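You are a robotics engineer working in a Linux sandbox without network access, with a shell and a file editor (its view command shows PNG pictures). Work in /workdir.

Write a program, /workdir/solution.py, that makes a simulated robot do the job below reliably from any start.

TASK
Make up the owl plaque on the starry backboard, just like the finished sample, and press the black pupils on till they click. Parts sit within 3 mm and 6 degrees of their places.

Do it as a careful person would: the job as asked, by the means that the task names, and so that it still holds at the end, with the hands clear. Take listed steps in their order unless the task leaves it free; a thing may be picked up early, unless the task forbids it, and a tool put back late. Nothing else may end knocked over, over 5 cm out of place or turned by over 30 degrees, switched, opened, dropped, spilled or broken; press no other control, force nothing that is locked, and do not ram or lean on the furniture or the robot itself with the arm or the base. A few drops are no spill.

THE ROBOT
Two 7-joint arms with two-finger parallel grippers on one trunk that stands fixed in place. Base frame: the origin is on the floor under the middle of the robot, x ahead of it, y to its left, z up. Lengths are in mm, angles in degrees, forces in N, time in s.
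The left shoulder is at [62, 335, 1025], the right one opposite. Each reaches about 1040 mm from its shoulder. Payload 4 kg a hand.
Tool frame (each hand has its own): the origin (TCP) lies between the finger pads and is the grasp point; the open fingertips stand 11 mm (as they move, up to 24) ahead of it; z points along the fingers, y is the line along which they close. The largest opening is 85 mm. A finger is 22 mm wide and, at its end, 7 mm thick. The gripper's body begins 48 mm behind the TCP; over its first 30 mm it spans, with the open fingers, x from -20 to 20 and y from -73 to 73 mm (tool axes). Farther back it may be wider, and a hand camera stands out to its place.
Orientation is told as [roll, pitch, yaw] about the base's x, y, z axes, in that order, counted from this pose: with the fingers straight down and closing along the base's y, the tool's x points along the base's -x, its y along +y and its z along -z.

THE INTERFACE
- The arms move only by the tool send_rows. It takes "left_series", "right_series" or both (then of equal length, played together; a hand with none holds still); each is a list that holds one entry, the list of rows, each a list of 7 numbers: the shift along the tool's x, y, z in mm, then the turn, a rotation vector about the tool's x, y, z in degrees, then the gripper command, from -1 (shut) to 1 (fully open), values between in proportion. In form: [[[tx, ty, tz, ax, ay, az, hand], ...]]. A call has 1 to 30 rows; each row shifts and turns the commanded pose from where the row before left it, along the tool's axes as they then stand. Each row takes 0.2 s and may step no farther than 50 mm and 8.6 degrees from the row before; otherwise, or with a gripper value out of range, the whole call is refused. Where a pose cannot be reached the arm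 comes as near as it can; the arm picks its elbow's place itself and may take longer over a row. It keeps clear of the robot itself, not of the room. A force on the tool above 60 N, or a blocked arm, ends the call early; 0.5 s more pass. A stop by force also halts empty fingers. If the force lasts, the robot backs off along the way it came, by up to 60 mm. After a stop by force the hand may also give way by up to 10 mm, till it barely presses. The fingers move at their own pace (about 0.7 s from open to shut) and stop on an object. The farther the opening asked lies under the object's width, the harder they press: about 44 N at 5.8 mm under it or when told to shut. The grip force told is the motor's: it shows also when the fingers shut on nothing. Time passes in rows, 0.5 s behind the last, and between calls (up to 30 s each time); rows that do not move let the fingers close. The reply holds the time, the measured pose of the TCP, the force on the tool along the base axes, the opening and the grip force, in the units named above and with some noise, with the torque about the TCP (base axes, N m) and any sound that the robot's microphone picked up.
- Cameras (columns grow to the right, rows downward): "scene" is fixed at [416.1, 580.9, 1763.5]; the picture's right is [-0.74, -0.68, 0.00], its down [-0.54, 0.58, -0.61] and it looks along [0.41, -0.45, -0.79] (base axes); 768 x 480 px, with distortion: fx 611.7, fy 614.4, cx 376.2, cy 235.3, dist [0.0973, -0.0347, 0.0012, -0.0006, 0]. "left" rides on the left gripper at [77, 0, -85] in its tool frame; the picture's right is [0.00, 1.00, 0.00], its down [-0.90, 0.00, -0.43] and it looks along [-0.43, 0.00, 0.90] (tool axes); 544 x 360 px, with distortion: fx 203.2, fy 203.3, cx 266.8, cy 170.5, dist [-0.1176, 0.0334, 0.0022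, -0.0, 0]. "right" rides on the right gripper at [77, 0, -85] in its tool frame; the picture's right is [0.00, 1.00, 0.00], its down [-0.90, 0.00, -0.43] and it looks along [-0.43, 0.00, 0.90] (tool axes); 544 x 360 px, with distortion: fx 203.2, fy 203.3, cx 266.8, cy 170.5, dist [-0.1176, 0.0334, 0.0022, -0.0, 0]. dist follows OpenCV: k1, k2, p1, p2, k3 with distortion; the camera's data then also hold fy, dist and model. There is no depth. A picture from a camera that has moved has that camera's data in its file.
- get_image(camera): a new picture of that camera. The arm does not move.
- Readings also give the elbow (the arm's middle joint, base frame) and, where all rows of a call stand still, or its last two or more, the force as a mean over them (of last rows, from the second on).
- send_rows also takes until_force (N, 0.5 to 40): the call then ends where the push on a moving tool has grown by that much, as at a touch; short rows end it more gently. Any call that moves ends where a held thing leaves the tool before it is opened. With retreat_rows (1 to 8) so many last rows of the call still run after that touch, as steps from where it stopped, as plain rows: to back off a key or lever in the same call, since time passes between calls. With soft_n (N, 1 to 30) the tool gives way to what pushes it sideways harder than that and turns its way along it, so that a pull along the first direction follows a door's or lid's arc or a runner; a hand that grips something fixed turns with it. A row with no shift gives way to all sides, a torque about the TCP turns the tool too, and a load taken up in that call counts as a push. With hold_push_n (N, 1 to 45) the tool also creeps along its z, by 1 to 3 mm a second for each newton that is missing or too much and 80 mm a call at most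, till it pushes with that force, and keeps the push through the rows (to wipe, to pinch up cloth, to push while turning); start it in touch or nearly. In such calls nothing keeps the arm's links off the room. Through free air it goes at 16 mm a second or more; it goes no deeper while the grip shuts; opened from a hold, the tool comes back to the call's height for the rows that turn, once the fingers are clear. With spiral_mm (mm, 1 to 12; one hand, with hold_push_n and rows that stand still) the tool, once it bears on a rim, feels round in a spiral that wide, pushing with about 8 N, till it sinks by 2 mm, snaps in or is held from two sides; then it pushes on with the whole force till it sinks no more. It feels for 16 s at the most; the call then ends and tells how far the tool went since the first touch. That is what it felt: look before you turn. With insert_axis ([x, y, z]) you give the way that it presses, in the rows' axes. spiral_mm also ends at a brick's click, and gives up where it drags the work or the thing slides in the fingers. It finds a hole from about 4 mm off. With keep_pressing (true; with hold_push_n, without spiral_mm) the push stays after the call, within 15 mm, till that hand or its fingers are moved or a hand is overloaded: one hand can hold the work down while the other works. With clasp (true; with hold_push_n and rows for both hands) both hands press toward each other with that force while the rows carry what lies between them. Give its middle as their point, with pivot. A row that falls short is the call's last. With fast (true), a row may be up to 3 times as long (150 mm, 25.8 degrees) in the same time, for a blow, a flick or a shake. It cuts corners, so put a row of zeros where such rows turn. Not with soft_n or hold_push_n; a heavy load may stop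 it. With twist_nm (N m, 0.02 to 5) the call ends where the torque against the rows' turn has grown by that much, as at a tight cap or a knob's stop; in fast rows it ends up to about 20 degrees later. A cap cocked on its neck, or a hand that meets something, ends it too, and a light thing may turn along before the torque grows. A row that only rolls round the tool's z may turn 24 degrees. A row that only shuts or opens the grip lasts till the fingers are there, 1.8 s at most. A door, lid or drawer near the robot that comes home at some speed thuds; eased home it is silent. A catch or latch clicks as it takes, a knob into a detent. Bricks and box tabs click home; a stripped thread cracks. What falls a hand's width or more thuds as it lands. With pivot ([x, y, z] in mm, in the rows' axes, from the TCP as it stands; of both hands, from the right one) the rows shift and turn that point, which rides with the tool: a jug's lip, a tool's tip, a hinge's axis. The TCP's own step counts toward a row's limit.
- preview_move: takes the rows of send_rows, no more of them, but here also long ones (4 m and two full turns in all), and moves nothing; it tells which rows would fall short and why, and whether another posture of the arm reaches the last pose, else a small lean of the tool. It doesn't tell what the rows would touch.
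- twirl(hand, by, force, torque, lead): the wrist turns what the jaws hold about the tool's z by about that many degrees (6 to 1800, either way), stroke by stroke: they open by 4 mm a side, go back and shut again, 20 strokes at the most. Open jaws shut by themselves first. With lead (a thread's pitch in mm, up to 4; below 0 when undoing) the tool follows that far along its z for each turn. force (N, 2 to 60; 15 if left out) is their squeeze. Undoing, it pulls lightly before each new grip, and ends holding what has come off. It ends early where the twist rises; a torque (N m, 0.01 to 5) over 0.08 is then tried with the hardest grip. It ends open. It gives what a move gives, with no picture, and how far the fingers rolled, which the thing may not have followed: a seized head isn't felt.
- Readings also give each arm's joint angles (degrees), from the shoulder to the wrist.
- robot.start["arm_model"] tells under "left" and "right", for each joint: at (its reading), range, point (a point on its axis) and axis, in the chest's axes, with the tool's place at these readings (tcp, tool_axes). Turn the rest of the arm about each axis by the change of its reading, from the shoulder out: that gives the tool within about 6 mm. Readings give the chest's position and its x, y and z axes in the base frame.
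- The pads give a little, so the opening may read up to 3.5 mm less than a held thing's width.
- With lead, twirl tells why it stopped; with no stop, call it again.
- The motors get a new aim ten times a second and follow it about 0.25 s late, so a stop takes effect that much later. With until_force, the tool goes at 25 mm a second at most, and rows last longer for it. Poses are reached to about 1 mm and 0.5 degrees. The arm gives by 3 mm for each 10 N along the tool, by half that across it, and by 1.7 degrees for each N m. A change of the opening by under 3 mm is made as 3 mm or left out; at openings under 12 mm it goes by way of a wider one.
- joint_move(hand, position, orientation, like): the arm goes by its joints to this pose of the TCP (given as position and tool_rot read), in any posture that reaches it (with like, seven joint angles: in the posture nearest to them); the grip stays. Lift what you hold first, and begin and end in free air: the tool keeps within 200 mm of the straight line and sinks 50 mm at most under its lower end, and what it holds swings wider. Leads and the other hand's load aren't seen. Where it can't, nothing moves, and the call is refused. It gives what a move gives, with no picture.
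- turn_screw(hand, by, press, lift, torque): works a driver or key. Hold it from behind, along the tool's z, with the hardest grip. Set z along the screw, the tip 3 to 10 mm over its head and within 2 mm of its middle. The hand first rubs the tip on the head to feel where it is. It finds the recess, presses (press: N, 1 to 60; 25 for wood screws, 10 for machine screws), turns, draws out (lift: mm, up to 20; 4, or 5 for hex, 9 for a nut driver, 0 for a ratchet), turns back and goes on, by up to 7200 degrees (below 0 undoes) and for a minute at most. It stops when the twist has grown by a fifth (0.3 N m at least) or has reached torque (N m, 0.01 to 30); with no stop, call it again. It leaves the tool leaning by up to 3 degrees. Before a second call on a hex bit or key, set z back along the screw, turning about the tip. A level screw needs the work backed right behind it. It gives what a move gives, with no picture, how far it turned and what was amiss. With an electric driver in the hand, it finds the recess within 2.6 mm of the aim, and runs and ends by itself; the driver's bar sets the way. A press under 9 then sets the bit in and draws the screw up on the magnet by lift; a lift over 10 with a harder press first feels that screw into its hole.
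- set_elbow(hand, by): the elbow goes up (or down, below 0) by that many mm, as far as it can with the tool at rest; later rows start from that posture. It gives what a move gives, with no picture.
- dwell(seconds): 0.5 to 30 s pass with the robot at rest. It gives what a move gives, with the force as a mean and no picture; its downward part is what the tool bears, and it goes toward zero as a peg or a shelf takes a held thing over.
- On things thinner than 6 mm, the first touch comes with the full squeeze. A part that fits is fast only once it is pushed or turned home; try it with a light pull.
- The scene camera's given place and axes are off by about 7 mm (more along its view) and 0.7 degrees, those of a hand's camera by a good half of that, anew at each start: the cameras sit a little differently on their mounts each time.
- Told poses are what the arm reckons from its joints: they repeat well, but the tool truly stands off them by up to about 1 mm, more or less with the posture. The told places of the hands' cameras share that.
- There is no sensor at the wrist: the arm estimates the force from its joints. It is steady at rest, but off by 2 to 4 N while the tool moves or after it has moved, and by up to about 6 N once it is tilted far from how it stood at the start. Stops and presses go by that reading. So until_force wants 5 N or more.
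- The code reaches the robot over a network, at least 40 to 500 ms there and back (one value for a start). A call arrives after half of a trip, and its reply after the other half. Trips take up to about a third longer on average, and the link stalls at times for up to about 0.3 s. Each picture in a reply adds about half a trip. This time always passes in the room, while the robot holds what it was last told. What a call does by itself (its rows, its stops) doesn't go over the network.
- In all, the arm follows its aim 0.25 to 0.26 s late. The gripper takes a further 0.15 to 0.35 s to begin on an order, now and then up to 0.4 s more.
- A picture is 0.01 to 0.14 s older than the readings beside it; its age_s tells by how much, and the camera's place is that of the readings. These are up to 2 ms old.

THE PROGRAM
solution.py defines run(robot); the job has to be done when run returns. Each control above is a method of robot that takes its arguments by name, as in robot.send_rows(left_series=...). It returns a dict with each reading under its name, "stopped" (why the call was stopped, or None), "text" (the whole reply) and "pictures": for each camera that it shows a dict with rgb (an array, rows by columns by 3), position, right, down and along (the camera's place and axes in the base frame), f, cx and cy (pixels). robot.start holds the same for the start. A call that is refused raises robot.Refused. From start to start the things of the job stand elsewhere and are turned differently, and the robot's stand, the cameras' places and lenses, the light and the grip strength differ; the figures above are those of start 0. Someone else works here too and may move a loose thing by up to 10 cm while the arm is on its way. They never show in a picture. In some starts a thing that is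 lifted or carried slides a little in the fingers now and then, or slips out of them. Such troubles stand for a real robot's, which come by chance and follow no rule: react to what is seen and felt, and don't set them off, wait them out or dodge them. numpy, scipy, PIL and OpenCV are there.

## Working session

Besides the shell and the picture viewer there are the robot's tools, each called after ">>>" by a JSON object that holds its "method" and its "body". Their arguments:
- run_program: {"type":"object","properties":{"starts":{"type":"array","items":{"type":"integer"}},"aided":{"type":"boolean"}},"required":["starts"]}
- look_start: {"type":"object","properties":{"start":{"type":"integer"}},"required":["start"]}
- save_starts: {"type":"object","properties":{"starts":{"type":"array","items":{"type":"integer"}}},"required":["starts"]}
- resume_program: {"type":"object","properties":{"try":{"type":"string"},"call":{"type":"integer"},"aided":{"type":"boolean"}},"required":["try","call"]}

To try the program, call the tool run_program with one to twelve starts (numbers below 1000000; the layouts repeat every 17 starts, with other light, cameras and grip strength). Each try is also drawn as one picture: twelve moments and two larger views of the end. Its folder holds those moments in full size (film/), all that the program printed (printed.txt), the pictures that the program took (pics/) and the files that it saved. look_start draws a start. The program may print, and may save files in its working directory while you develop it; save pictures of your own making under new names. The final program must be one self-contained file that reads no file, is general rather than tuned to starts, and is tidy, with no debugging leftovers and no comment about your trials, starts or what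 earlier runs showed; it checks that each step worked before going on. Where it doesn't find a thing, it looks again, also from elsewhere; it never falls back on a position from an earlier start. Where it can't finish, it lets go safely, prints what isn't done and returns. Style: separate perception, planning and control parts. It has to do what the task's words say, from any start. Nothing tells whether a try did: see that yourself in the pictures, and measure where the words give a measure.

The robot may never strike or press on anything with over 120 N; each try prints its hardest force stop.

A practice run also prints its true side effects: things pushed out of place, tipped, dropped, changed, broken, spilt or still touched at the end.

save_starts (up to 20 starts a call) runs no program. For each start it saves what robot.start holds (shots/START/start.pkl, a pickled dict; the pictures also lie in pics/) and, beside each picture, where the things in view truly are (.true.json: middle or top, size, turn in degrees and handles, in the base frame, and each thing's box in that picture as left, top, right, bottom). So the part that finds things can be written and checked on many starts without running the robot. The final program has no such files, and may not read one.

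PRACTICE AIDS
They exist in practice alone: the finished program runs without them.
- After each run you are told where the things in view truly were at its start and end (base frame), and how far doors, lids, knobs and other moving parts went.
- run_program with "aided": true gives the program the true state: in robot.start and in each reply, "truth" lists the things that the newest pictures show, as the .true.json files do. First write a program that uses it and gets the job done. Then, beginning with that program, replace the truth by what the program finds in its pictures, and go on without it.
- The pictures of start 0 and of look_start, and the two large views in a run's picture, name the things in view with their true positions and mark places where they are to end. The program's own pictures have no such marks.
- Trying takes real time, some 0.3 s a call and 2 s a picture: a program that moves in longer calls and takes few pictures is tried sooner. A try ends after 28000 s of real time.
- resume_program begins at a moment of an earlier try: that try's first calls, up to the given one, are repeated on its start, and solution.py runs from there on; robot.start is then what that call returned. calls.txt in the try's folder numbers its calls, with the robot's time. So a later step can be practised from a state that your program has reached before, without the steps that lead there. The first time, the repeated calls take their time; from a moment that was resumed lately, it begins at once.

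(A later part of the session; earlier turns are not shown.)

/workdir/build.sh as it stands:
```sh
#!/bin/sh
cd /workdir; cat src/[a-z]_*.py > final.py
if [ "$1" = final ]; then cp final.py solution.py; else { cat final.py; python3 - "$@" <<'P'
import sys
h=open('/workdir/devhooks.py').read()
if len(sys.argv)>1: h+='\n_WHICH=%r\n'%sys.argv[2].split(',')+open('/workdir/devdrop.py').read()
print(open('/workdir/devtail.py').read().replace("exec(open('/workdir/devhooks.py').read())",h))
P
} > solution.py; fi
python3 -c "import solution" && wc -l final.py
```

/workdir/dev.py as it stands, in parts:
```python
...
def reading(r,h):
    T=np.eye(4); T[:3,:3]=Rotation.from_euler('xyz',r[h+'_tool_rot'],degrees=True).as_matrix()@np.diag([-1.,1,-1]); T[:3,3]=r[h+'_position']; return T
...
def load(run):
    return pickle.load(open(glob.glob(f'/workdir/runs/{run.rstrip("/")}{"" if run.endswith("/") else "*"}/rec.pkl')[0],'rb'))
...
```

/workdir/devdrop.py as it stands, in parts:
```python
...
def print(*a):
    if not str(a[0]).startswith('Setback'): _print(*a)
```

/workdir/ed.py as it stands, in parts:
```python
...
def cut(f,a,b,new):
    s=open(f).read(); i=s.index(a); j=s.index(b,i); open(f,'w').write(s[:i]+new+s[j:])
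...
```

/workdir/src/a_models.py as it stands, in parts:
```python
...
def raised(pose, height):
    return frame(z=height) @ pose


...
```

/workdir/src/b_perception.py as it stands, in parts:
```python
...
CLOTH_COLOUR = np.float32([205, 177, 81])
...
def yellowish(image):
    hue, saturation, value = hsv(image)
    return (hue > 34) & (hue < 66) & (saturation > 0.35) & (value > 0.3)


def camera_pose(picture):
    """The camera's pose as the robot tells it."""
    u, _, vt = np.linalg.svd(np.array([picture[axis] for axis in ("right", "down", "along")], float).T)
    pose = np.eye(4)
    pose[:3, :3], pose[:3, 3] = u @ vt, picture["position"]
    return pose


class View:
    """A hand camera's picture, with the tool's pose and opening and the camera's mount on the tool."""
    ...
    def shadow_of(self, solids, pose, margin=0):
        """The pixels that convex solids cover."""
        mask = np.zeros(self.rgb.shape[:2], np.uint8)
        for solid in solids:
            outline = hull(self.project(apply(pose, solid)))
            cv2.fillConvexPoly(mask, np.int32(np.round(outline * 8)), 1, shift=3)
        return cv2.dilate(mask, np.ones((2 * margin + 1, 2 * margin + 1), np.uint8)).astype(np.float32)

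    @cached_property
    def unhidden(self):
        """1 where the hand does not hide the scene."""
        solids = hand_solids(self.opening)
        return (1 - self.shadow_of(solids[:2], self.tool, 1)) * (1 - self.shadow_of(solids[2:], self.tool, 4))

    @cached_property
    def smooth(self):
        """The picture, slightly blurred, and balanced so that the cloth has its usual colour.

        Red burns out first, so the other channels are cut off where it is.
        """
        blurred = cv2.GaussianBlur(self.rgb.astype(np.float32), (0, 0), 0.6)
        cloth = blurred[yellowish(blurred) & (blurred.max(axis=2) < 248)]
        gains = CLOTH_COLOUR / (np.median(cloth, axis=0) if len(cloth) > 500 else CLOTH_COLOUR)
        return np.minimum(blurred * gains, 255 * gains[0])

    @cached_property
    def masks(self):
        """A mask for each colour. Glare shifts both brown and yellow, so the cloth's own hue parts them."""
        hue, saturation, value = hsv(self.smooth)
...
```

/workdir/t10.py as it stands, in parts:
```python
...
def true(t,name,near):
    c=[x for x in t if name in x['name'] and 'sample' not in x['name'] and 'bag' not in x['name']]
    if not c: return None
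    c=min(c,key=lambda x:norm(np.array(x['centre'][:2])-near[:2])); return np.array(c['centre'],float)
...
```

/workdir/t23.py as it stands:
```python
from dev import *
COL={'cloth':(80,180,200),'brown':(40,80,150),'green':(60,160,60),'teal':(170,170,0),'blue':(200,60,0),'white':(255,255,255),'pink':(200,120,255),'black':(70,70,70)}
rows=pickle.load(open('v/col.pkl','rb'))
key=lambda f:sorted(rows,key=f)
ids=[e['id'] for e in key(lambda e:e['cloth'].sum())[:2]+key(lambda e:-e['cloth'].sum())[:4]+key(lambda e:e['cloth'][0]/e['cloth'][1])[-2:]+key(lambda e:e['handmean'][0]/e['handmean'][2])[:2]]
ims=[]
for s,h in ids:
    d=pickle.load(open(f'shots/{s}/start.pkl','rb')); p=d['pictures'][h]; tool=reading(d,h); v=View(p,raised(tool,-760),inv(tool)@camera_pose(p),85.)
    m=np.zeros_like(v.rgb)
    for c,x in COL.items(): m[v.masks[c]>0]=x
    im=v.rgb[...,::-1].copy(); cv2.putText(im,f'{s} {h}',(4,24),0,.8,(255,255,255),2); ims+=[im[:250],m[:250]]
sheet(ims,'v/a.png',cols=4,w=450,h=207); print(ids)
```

```bash
cd /workdir && sed -n 251,570p src/e_job.py
```

```text
        """Plans, goes over the part and looks, till the plan holds for what is seen there."""
        transfer = None
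        for _ in range(5):
            earlier, transfer = transfer, self.plan(place, transfer)
            arm, part = self.arms[transfer.hold.side], transfer.part
            if earlier is not None and earlier.part is part and self.hovers(part, transfer.hold):
                return arm, transfer
            self.travel(arm, raised(part.pose @ transfer.hold.tool, LOOK_HEIGHT))
            self.notice(arm.look(), part)
            if part not in self.scene.loose:
                break
        raise Setback(f"the {place.kind.name} is not where it was seen")

    def pick(self, arm, transfer):
        """Grips a part, and sees how it sits in the fingers. After a failure the part has to be found anew."""
        part, hold = transfer.part, transfer.hold
        tool = part.pose @ hold.tool
        try:
            self.close_on(arm, tool, transfer)
            exact = transfer.stopover is None and not transfer.rescue
            pose = self.see_grip(arm.look(), part, hold) if exact else inv(arm.pose) @ part.pose
        except Setback:
            self.scene.botched.append(tool)
            self.scene.lose(part)
            raise
        arm.load = Load(part, hold, pose, arm.opening)

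    @staticmethod
    def close_on(arm, tool, transfer):
        """Lowers the open fingers to a pose round a part, and shuts them."""
        name, width = transfer.part.kind.name, transfer.hold.width
        arm.aim_grip(transfer.opening)
        arm.move(raised(tool, 18), step=10)
        arm.settle(raised(tool, 18), tolerance=0.6)
        touched = arm.lower(arm.pose[2, 3] - tool[2, 3], step=3)
        height = arm.pose[2, 3] - tool[2, 3]
        if touched and height > (3.5 if transfer.rescue else 2):
            raise Setback(f"the fingers met something over the {name}")
        if abs(height) > 0.6 and not (touched and transfer.rescue):
            arm.move(tool)
        arm.grip(0)
        if not max(width - 5, 2) < arm.opening < width + (7 if transfer.rescue else 2.5):
            raise Setback(f"the grip on the {name} is {arm.opening:.0f} mm wide")

    @staticmethod
    def see_grip(view, part, hold):
        """The pose in the tool's frame of a part that the fingers have just centred."""
        jaws = frame(*view.tool[:2, 3], 0, heading_and_tilt(view.tool)[0])
        off_centre = (inv(jaws) @ part.pose @ hold.tool)[1, 3]
        centred = jaws @ frame(y=-off_centre) @ inv(jaws) @ part.pose
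        sighting = fit([view], part.kind, centred, GRIPPED_SPREAD, jaws, (4, 2.5, 1.5, 1.5))
        if sighting.score < SURE_SCORE:
            raise Setback(f"the {part.kind.name} does not sit in the fingers as planned")
        return inv(view.tool) @ sighting.pose

    @staticmethod
    def check_grip(view, load):
        """Updates a held part's pose, which may have slid in the fingers on the way."""
        kind, start, axes = load.part.kind, view.tool @ load.pose, view.tool @ frame(z=load.pose[2, 3])
        kept = fit([view], kind, start, HELD_SPREAD, axes, (4, 2.5, 1.5, 1.5))
        slid = fit([view], kind, start, SLID_SPREAD, axes, (10, 8, 6, 4, 2.5, 1.5, 1.5))
        sighting = slid if slid.score > kept.score + 0.15 else kept
        if sighting.score < SURE_SCORE:
            raise Setback(f"the {kind.name} has slid in the fingers")
        load.pose = inv(view.tool) @ sighting.pose

    # ---- Putting a part down ----

    def carry(self, arm, pose):
        self.travel(arm, pose @ inv(arm.load.pose))

    @staticmethod
    def let_go(arm):
        """Opens a little, and leaves straight upward."""
        arm.load = None
        arm.grip(min(arm.opening + 1 + RELEASE_EXTRA, FULL_OPENING))
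        arm.rise(20, step=7)
        arm.aim_grip(FULL_OPENING)
        arm.rise(LOOK_HEIGHT - 20, step=10)

    def set_down(self, arm, pose):
        self.carry(arm, raised(pose, 18))
        arm.press(18, TOUCH_FORCE)
        arm.load.part.pose = levelled(arm.load_pose, 0)
        self.let_go(arm)

    def lay_flat(self, arm):
        """Leans a rescued part toward level just over the cloth, lets it go and draws the fingers back."""
        part = arm.load.part
        tools = self.planner(part).landing(arm.load.actual_hold)
        if tools is None:
            raise Setback(f"there is no room to lay the {part.kind.name} down")
        upright, leaned = tools
        self.travel(arm, raised(upright, 25))
        arm.move(raised(leaned, 20), step=15)
        arm.lower(arm.pose[2, 3] - leaned[2, 3])
        part.pose = arm.load_pose
        arm.load = None
        self.scene.loose.remove(part)
        arm.grip(arm.opening + 1 + RELEASE_EXTRA)
        arm.move(raised(leaned @ frame(z=-22), 2), step=5)
        arm.move(raised(leaned @ frame(z=-22), 25), raised(upright, 50))
        self.search(part.kind, part.pose)
        if any(other.askew for other in self.scene.parts(part.kind)):
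            self.scene.bare.paint(oval(*part.pose[:2, 3], part.kind.radius), 0)

    def line_up(self, arm, place):
        """Brings a held part over its pegs, and finds its seat by one picture of both."""
        load = arm.load
        for _ in range(3):
            cost, goal = self.planner(load.part).best_seat(load.actual_hold, place)
            if cost == np.inf:
                raise Setback(f"the {place.name} cannot be seated with this grip")
            turn = inv(self.scene.goal(place)) @ goal
            self.carry(arm, raised(goal, place.peg_length + 5))
            view = arm.look()
            self.check_grip(view, load)
            if self.track_board(view.behind([(load.part.kind, view.tool @ load.pose)])):
                goal = self.scene.goal(place) @ turn
                return Seat(place, goal, self.planner(load.part).release_height(load.actual_hold, goal))
            self.find_board(arm)
        raise Setback("the backboard does not stay in place")

    @staticmethod
    def offset(arm, seat):
        """Where a held part is, from its seat."""
        return arm.load_pose[:3, 3] - seat.pose[:3, 3]

    def push_down(self, arm, seat, force):
        """Pushes a held part toward its seat, as far as the fingers may follow. Gives its offset."""
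        if seat.release:
            arm.lower(self.offset(arm, seat)[2] - seat.release, force, step=2)
        else:
            arm.press(self.offset(arm, seat)[2], force)
        return self.offset(arm, seat)

    def engage(self, arm, seat, misses):
        """Lowers a held part lightly till it takes its pegs. Each miss is noted, and shifts the next aim."""
        peg_length = seat.place.peg_length
        for _ in range(3):
            arm.settle(frame(*next_aim(misses), peg_length + 2.5) @ seat.pose @ inv(arm.load.pose))
            offset = self.push_down(arm, seat, TOUCH_FORCE)
            if offset[2] < peg_length - 1.2:
                return True
            misses.append(offset[:2])
            arm.rise(3)
        return False

    def drive(self, arm, seat):
        """Pushes an engaged part ever harder till it is down or clicks. Tells whether it stayed on its pegs."""
        snaps = seat.place.kind is PUPIL
        start = offset = self.offset(arm, seat)
        for force in CLICKING_FORCES if snaps else SEATING_FORCES:
            if arm.heard_click if snaps else offset[2] < seat.release + HOME_GAP:
                break
            offset = self.push_down(arm, seat, force)
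            jammed, skidded = offset[2] > seat.place.peg_length - 2.5, norm((offset - start)[:2]) > 2.5
            if (jammed or skidded) and not (snaps and arm.heard_click):
                arm.rise(seat.place.peg_length + 3 - offset[2], step=5)
                return False
        return True

    def seat(self, arm, place):
        """Puts a held part on its pegs, looking again whenever a few tries have failed."""
        misses = []
        for _ in range(4):
            seat = self.line_up(arm, place)
            arm.heard_click = False
            if self.engage(arm, seat, misses) and self.drive(arm, seat):
                down = arm.heard_click if place.kind is PUPIL else self.offset(arm, seat)[2] < HOME_GAP
                self.scene.loose.remove(arm.load.part)
                self.scene.seated.append(place)
                self.let_go(arm)
                if self.verify(arm, place) < 3.5 and down:
                    self.home.add(place)
                return
        raise Setback(f"the {place.name} would not go on the pegs")

    def height_seen(self, view, place):
        """How far over its place a view shows a part to sit on its pegs; None if it does not show it there."""
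        goal = self.scene.goal(place)
        view = view.behind([(kind, pose) for kind, pose in self.scene.plaque() if pose[2, 3] > goal[2, 3] + 4])
        sightings = [fit([view], place.kind.plugged, raised(goal, height), SEATED_SPREAD)
                     for height in np.arange(0, place.peg_length - 1, 6)]
        best = max(sightings, key=by_score)
        if best.score > SURE_SCORE and self.scene.sits_at(place, best.pose):
            return best.pose[2, 3] - goal[2, 3]
        return None

    def verify(self, arm, place):
        """Checks by a picture that a part has stayed on its pegs. Gives its height over its place."""
        view = arm.look()
        if not self.track_board(view):
            view = self.find_board(arm)
        height = self.height_seen(view, place)
        if height is None:
            self.scene.unseat(place)
            raise Setback(f"the {place.name} cannot be seen on the pegs")
        return height

    def push_home(self, place):
        """Presses a part that is on its pegs with the fingertips, till it is felt to be down or clicks."""
        hold = self.planner().push(place)
        arm = self.arms[hold.side]
        self.travel(arm, raised(self.scene.goal(place) @ hold.tool, LOOK_HEIGHT))
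        self.verify(arm, place)
        tool = raised(self.scene.goal(place) @ hold.tool, -TIP_CLEARANCE)
        arm.grip(hold.width)
        arm.move(raised(tool, place.peg_length + 3), step=10)
        arm.settle(raised(tool, place.peg_length + 3), tolerance=0.6)
        arm.heard_click = False
        for force in TOUCH_FORCE, *(CLICKING_FORCES if place.kind is PUPIL else SEATING_FORCES):
            arm.press(arm.pose[2, 3] - tool[2, 3], force)
            down = arm.pose[2, 3] - tool[2, 3] < HOME_GAP + 0.5
            if arm.heard_click if place.kind is PUPIL else down:
                break
        arm.rise(place.peg_length + 3, step=7)
        self.let_go(arm)
        self.verify(arm, place)
        if not (down or arm.heard_click):
            raise Setback(f"the {place.name} would not go all the way down")
        self.home.add(place)

    def inspect(self):
        """Looks over the whole plaque. A part that no view shows on its pegs counts as lost."""
        scene = self.scene
        unseen = list(scene.seated)
        for view in self.tour(self.arm_for(scene.board), scene.board, CALIBRATION_VIEWS):
            self.track_board(view)
            unseen = [place for place in unseen if self.height_seen(view, place) is None]
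            if not unseen:
                return
        for place in unseen:
            scene.unseat(place)
            self.home.discard(place)
        raise Setback(f"not seen on the plaque: {', '.join(place.name for place in unseen)}")

    # ---- The whole ----

    def fill(self, place):
        """Brings a part to a place, with a change of grip on the way where one is needed."""
        for _ in range(8):
            arm, transfer = self.approach(place)
            self.pick(arm, transfer)
            if transfer.stopover is not None:
                self.set_down(arm, transfer.stopover)
            elif transfer.rescue:
                self.lay_flat(arm)
                self.inspect()
            else:
                return self.seat(arm, place)
        raise Setback(f"no grip will do for the {place.name}")

    def free_hand(self, arm):
        """Gets a hand empty and clear: a part that it still holds is laid on bare cloth."""
        load = arm.load
        if arm.holding:
            arm.rise(20)
            spot = self.planner(load.part).stopover({load.hold: 0}, {load.hold: 0})[2]
            self.set_down(arm, load.part.pose if spot is None else spot)
            return self.scene.lose(load.part)
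        if load:
            load.part.pose = levelled(arm.load_pose, 0)
            self.scene.lose(load.part)
        if arm.side not in self.resting:
            self.let_go(arm)

    def attempt(self, step, *arguments):
        """Does a step. After a setback it frees the hands and gives False."""
        try:
            step(*arguments)
            return True
        except Setback as setback:
            print(f"Setback: {setback}.")
        for arm in [*self.arms.values()] * 2:
            try:
                if arm.load or arm.command < 1:
                    self.free_hand(arm)
            except Setback as setback:
                print(f"Setback: {setback}.")
        return False

    def advance(self, place):
        """Takes the next step that a place needs."""
        if self.scene.lost:
            self.find_lost()
        elif place in self.scene.seated:
            self.push_home(place)
        elif self.scene.parts(place.kind):
            self.fill(place)
        else:
            self.find_anywhere(place.kind)

    def assemble(self):
        """Works through the places in order, the pupils last; one that keeps failing waits for the others."""
        failures = Counter()
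        while True:
            due = [place for place in [*self.scene.seated, *self.scene.open_places()]
                   if place not in self.home and failures[place] < ATTEMPTS]
            if not due:
                return
            place = min(due, key=lambda p: (p.kind is PUPIL, failures[p] // 3))
            failures[place] += not self.attempt(self.advance, place)


def run(robot):
    job = Job(robot)
    if any(job.attempt(job.prepare) for _ in range(3)):
        job.assemble()
        if not job.attempt(job.inspect):
            job.assemble()
    for arm in job.arms.values():
        job.attempt(job.rest, arm)
    undone = [place.name for place in PLACES if place not in job.home]
    print(f"Not done: {', '.join(undone)}." if undone else "The owl plaque is complete.")
```

```bash
cd /workdir && pkill -f t22.py; cat > t24.py <<'E'
from dev import *
for s,h in ((111,'left'),(45,'left'),(45,'right'),(238,'left'),(238,'right'),(261,'left'),(261,'right'),(219,'left'),(219,'right')):
    d=pickle.load(open(f'shots/{s}/start.pkl','rb')); p=d['pictures'][h]; tool=reading(d,h); v=View(p,raised(tool,-760),inv(tool)@camera_pose(p),85.)
    b=cv2.GaussianBlur(v.rgb.astype(np.float32),(0,0),.6); cl=b[yellowish(b)&(b.max(2)<248)]
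    g=CLOTH_COLOUR/np.median(cl,0)
    burnt=(b[...,0]>250)&(v.unhidden>0)
    print(s,h,'gains',g.round(2),'n',len(cl),'burnt',burnt.sum(), np.percentile(b[burnt],[1,25,50,75,99],axis=0).round().tolist() if burnt.any() else '')
    tj=json.load(open(glob.glob(f'shots/{s}/pics/*{h}.true.json')[0]))
    for t in (tj if isinstance(tj,list) else tj['things']):
        if 'eye' in t['name'] or 'disc' in t['name']:
            l,tp,r,bt=map(int,t['box']); print('   disc',np.median(b[tp+(bt-tp)//4:bt-(bt-tp)//4,l+(r-l)//4:r-(r-l)//4].reshape(-1,3),0))
E
python3 t24.py; python3 t23.py
```

```text
111 left gains [0.97 1.1  1.25] n 15745 burnt 22506 [[250.0, 190.0, 80.0], [254.0, 215.0, 104.0], [254.0, 232.0, 129.0], [255.0, 240.0, 148.0], [255.0, 248.0, 186.0]]
   disc [253.91196 237.59247 215.80588]
   disc [254.34763 239.79459 220.8103 ]
45 left gains [0.97 0.99 1.  ] n 70712 burnt 267 [[250.0, 199.0, 102.0], [253.0, 250.0, 226.0], [255.0, 253.0, 231.0], [255.0, 254.0, 235.0], [255.0, 255.0, 241.0]]
   disc [254.77713 254.04013 232.91193]
   disc [nan nan nan]
45 right gains [0.95 1.08 1.16] n 65883 burnt 540 [[250.0, 193.0, 80.0], [251.0, 195.0, 82.0], [252.0, 196.0, 84.0], [253.0, 218.0, 183.0], [255.0, 226.0, 195.0]]
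   disc [251.82701 221.47021 190.522  ]
   disc [251.694   218.98526 187.9061 ]
238 left gains [0.96 0.97 0.97] n 13315 burnt 25811 [[251.0, 213.0, 99.0], [254.0, 239.0, 115.0], [254.0, 251.0, 125.0], [255.0, 255.0, 143.0], [255.0, 255.0, 253.0]]
[(233, 'right'), (245, 'left'), (111, 'left'), (238, 'left'), (261, 'left'), (219, 'left'), (29, 'right'), (45, 'right'), (55, 'right'), (1, 'right')]
numpy/_core/fromnumeric.py:3860: RuntimeWarning: Mean of empty slice.
  return _methods._mean(a, axis=axis, dtype=dtype,
numpy/_core/_methods.py:136: RuntimeWarning: invalid value encountered in divide
  ret = um.true_divide(
Traceback (most recent call last):
  File "/workdir/t24.py", line 11, in <module>
    l,tp,r,bt=map(int,t['box']); print('   disc',np.median(b[tp+(bt-tp)//4:bt-(bt-tp)//4,l+(r-l)//4:r-(r-l)//4].reshape(-1,3),0))
                      ~^^^^^^^
KeyError: 'box'
```

View /workdir/v/a.png

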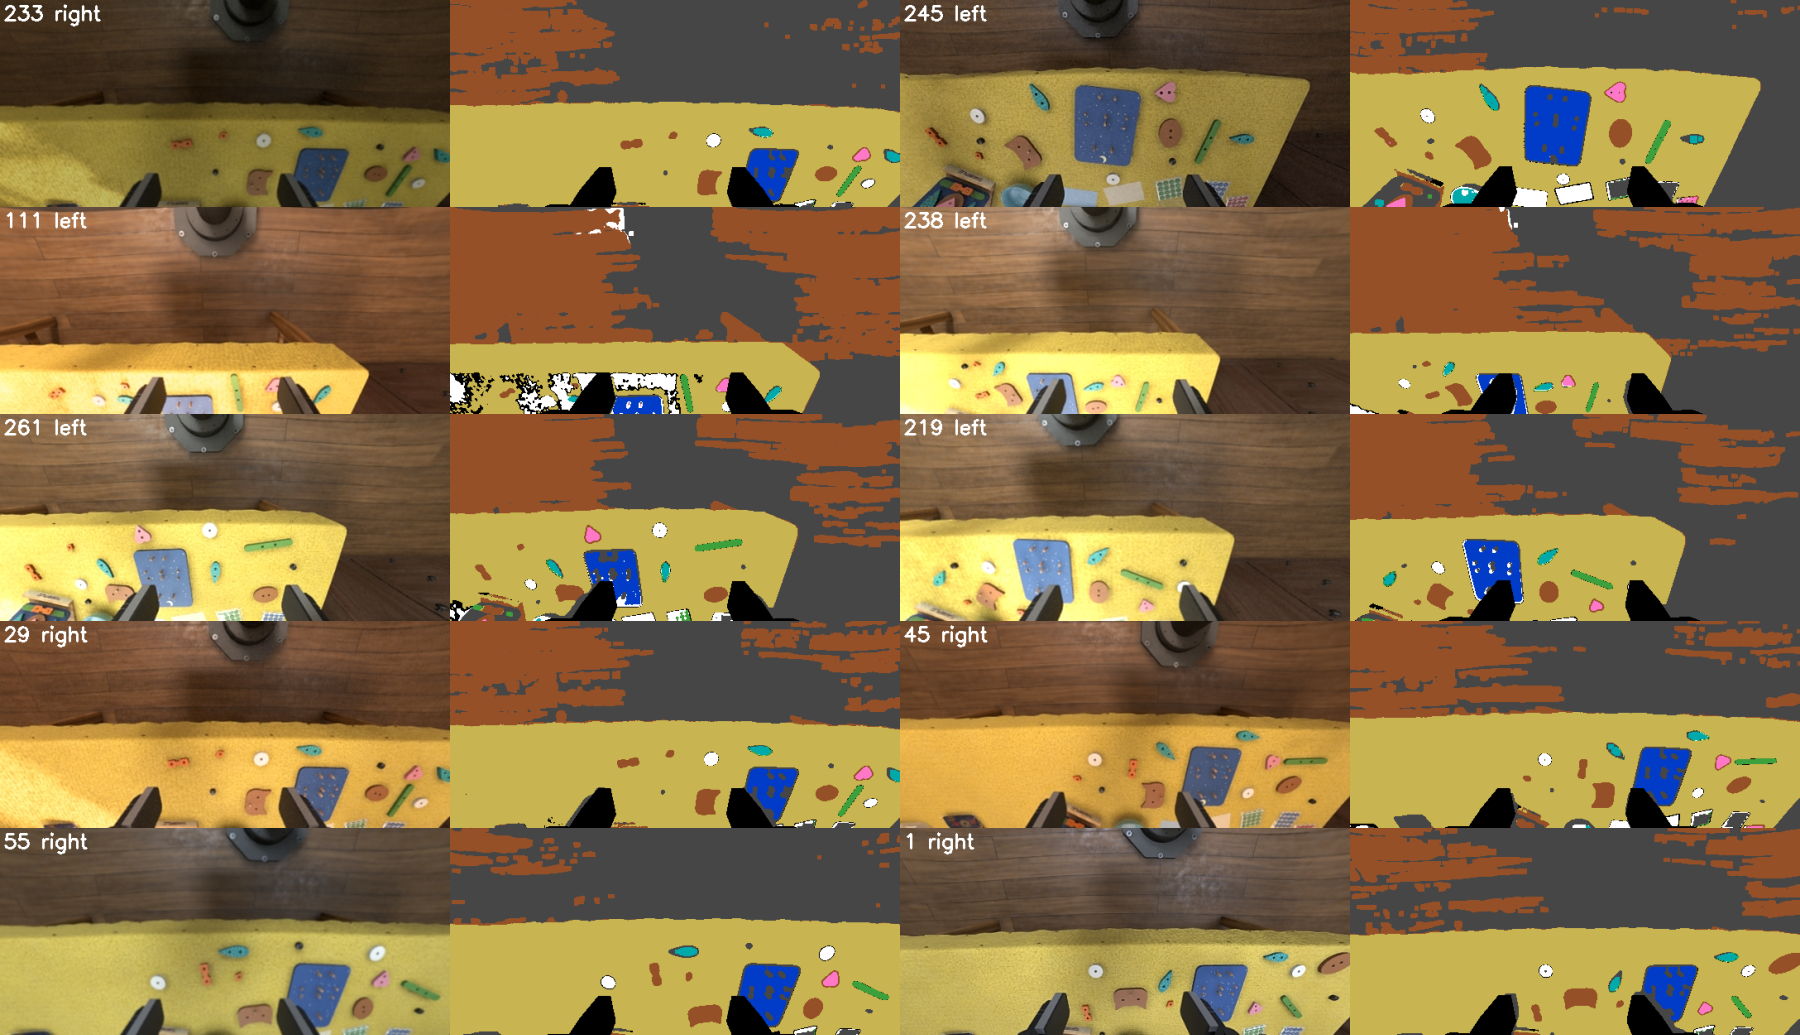

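```bash
cd /workdir && python3 - <<'E'
from ed import *
cut(B,'        """The picture, slightly blurred, and balanced','    @cached_property\n    def masks','''        """The picture, slightly blurred, and balanced so that the cloth has its usual colour.

        Where red has burnt out, it is made up from the other two channels.
        """
        blurred = cv2.GaussianBlur(self.rgb.astype(np.float32), (0, 0), 0.6)
        cloth = blurred[yellowish(blurred) & (blurred.max(axis=2) < 248)]
        gains = CLOTH_COLOUR / (np.median(cloth, axis=0) if len(cloth) > 500 else CLOTH_COLOUR)
        red, green, blue = cv2.split(blurred * gains)
        burnt = np.clip((blurred[..., 0] - 240) / 12, 0, 1)
        return np.dstack([red + burnt * np.maximum(1.3 * green - 0.3 * blue - red, 0), green, blue])

''')
E
cat ed.py; grep -n "def smooth" -A16 src/b_perception.py; python3 t23.py; (time python3 t22.py 020_start100 020_start101 020_start104 020_start105 020_start106 020_start107) > v/t22.txt 2>&1 &
```

```text
def sub(f,a,b,n=1):
    s=open(f).read(); assert s.count(a)>=1,(f,a); assert n==0 or s.count(a)==n,(f,a,s.count(a)); open(f,'w').write(s.replace(a,b))
def cut(f,a,b,new):
    s=open(f).read(); i=s.index(a); j=s.index(b,i); open(f,'w').write(s[:i]+new+s[j:])
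A,B,C,D,J=[f'/workdir/src/{x}.py' for x in('a_models','b_perception','c_planning','d_control','e_job')]
92:    def smooth(self):
93-        """The picture, slightly blurred, and balanced so that the cloth has its usual colour.
94-
95-        Where red has burnt out, it is made up from the other two channels.
96-        """
97-        blurred = cv2.GaussianBlur(self.rgb.astype(np.float32), (0, 0), 0.6)
98-        cloth = blurred[yellowish(blurred) & (blurred.max(axis=2) < 248)]
99-        gains = CLOTH_COLOUR / (np.median(cloth, axis=0) if len(cloth) > 500 else CLOTH_COLOUR)
100-        red, green, blue = cv2.split(blurred * gains)
101-        burnt = np.clip((blurred[..., 0] - 240) / 12, 0, 1)
102-        return np.dstack([red + burnt * np.maximum(1.3 * green - 0.3 * blue - red, 0), green, blue])
103-
104-    @cached_property
105-    def masks(self):
106-        """A mask for each colour. Glare shifts both brown and yellow, so the cloth's own hue parts them."""
107-        hue, saturation, value = hsv(self.smooth)
108-        yellow = yellowish(self.smooth)
[(233, 'right'), (245, 'left'), (111, 'left'), (238, 'left'), (261, 'left'), (219, 'left'), (29, 'right'), (45, 'right'), (55, 'right'), (1, 'right')]
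```

View /workdir/v/a.png

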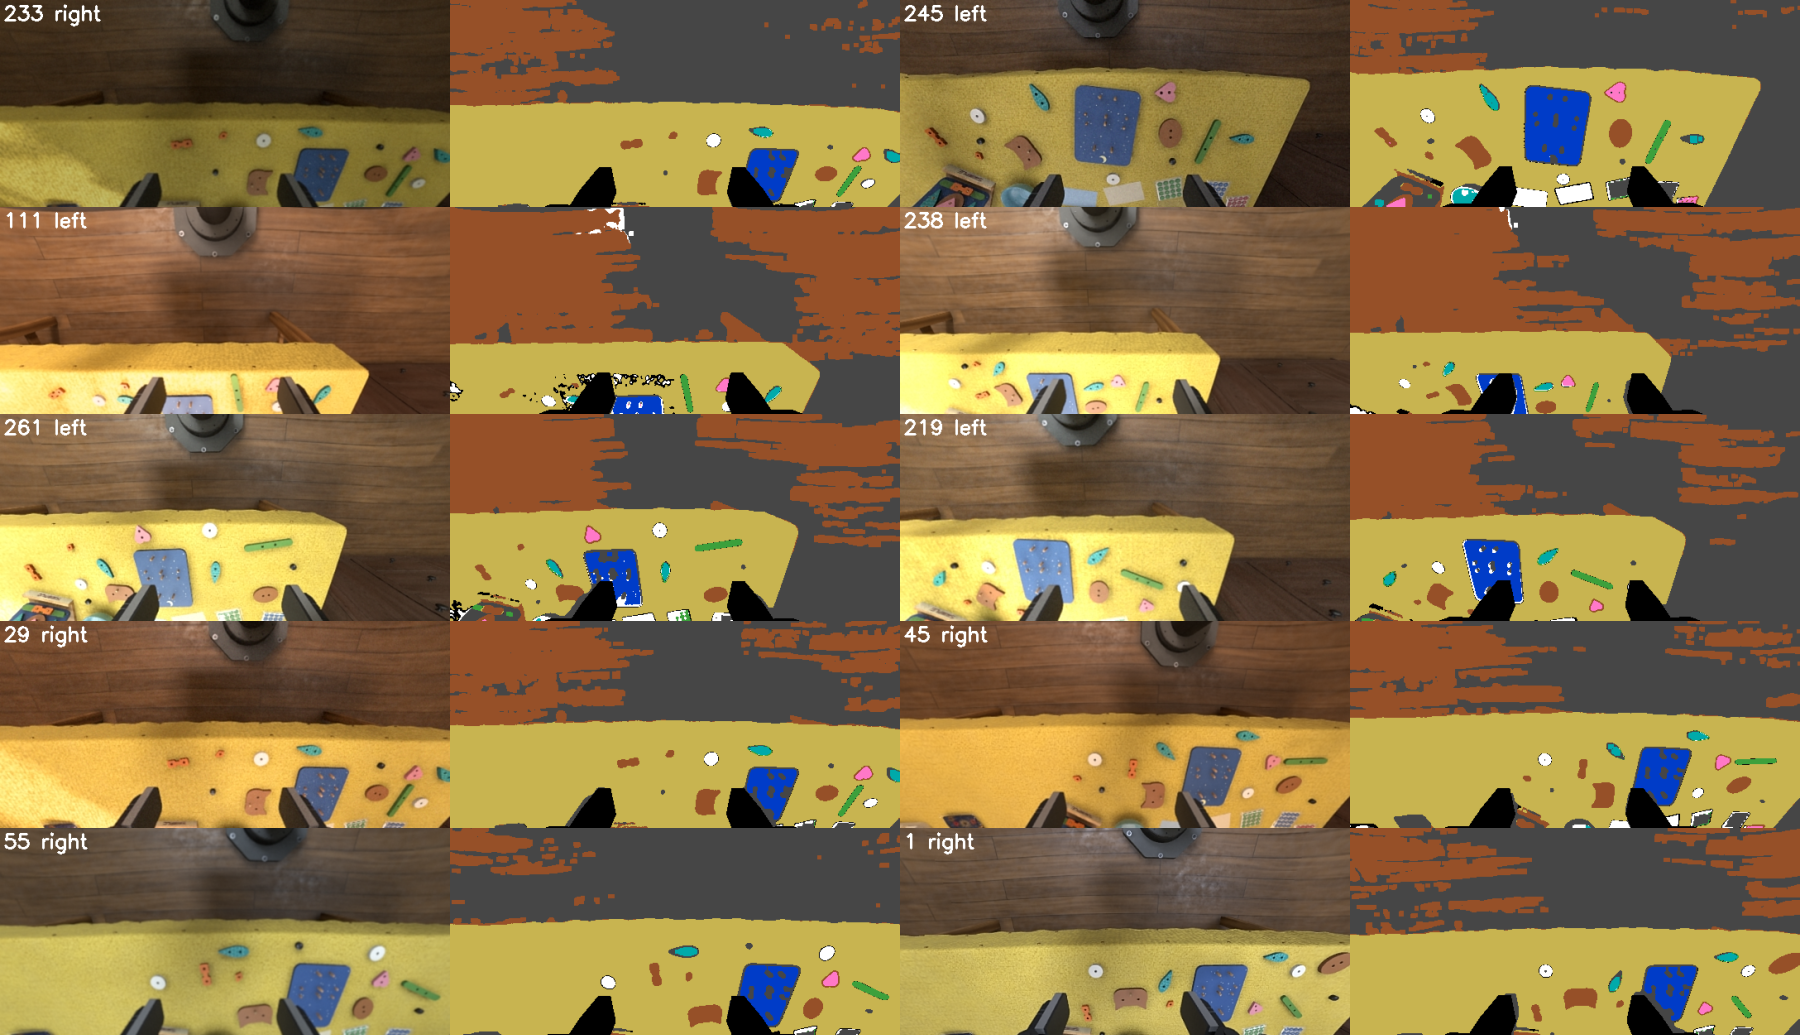

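```bash
cd /workdir && ./build.sh && (time python3 mock.py 5 slip1,move2,slide4,onboard6,board9,onboard11) 2>&1 | tail -20; cat t8.py
```

```text
2099 final.py
13 things
  MOCK drop wing [587.  368.6   8.1] -158 lean 15
Setback: the wing slipped out of the fingers.
  MOCK move wing
Setback: the fingers met something over the wing.
  MOCK slide wing
  MOCK drop head [612.3 -12.5  20.8] -58 lean 24
Setback: the head slipped out of the fingers.
  MOCK board
  MOCK drop heart [515.1  45.9  27.8] -59 lean 14
Setback: the heart slipped out of the fingers.
The owl plaque is complete.
cpu 57 s, sim 435 s, 109 pictures

real	0m58.890s
user	0m57.257s
sys	0m0.291s
from dev import *
import sys,re
for d in sorted(glob.glob(f'runs/{sys.argv[1]}_*'),key=lambda s:int(s.split('start')[1])):
    R=load(d[5:]+'/'); out=[]
    for i,r in enumerate(R):
        if r[0]!='note': continue
        if re.match(r'ENGAGE',r[1]) and 'misses []' not in r[1]: m=re.match(r'ENGAGE (.*) (l|r)\w+ (\w+) misses (.*) at',r[1]); out.append(f'{i} {m[1]} {m[2]} {len(eval(m[4]))}miss'+('' if m[3]=='True' else ' F'))
        if re.match(r'DRIVE.* False|PUSHED (?!body)|UNSEEN|DRAG|FLIP|DROP',r[1]): out.append(f'{i} '+r[1])
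        if 'check_grip' in r[1] and 'check_grip' in str(R[i-2][1]):
            a,b=R[i-3],R[i-1]
            if b[5]>a[5]+.15 or a[5]<.6: out.append(f'{i} SLID {a[2]} {a[5]:.2f} '+r[1].split(a[2])[1])
        if re.match('LOCATE',r[1]): out.append(f'{i} '+re.sub(' near [^:]*','',r[1].split('), (')[0][7:]))
        if re.match('SETBACK',r[1]) and not r[1].endswith('drop'): out.append(f'{i} !'+r[1].split(': ',1)[1][4:60])
    print(d[9:],'|',' | '.join(out))
```

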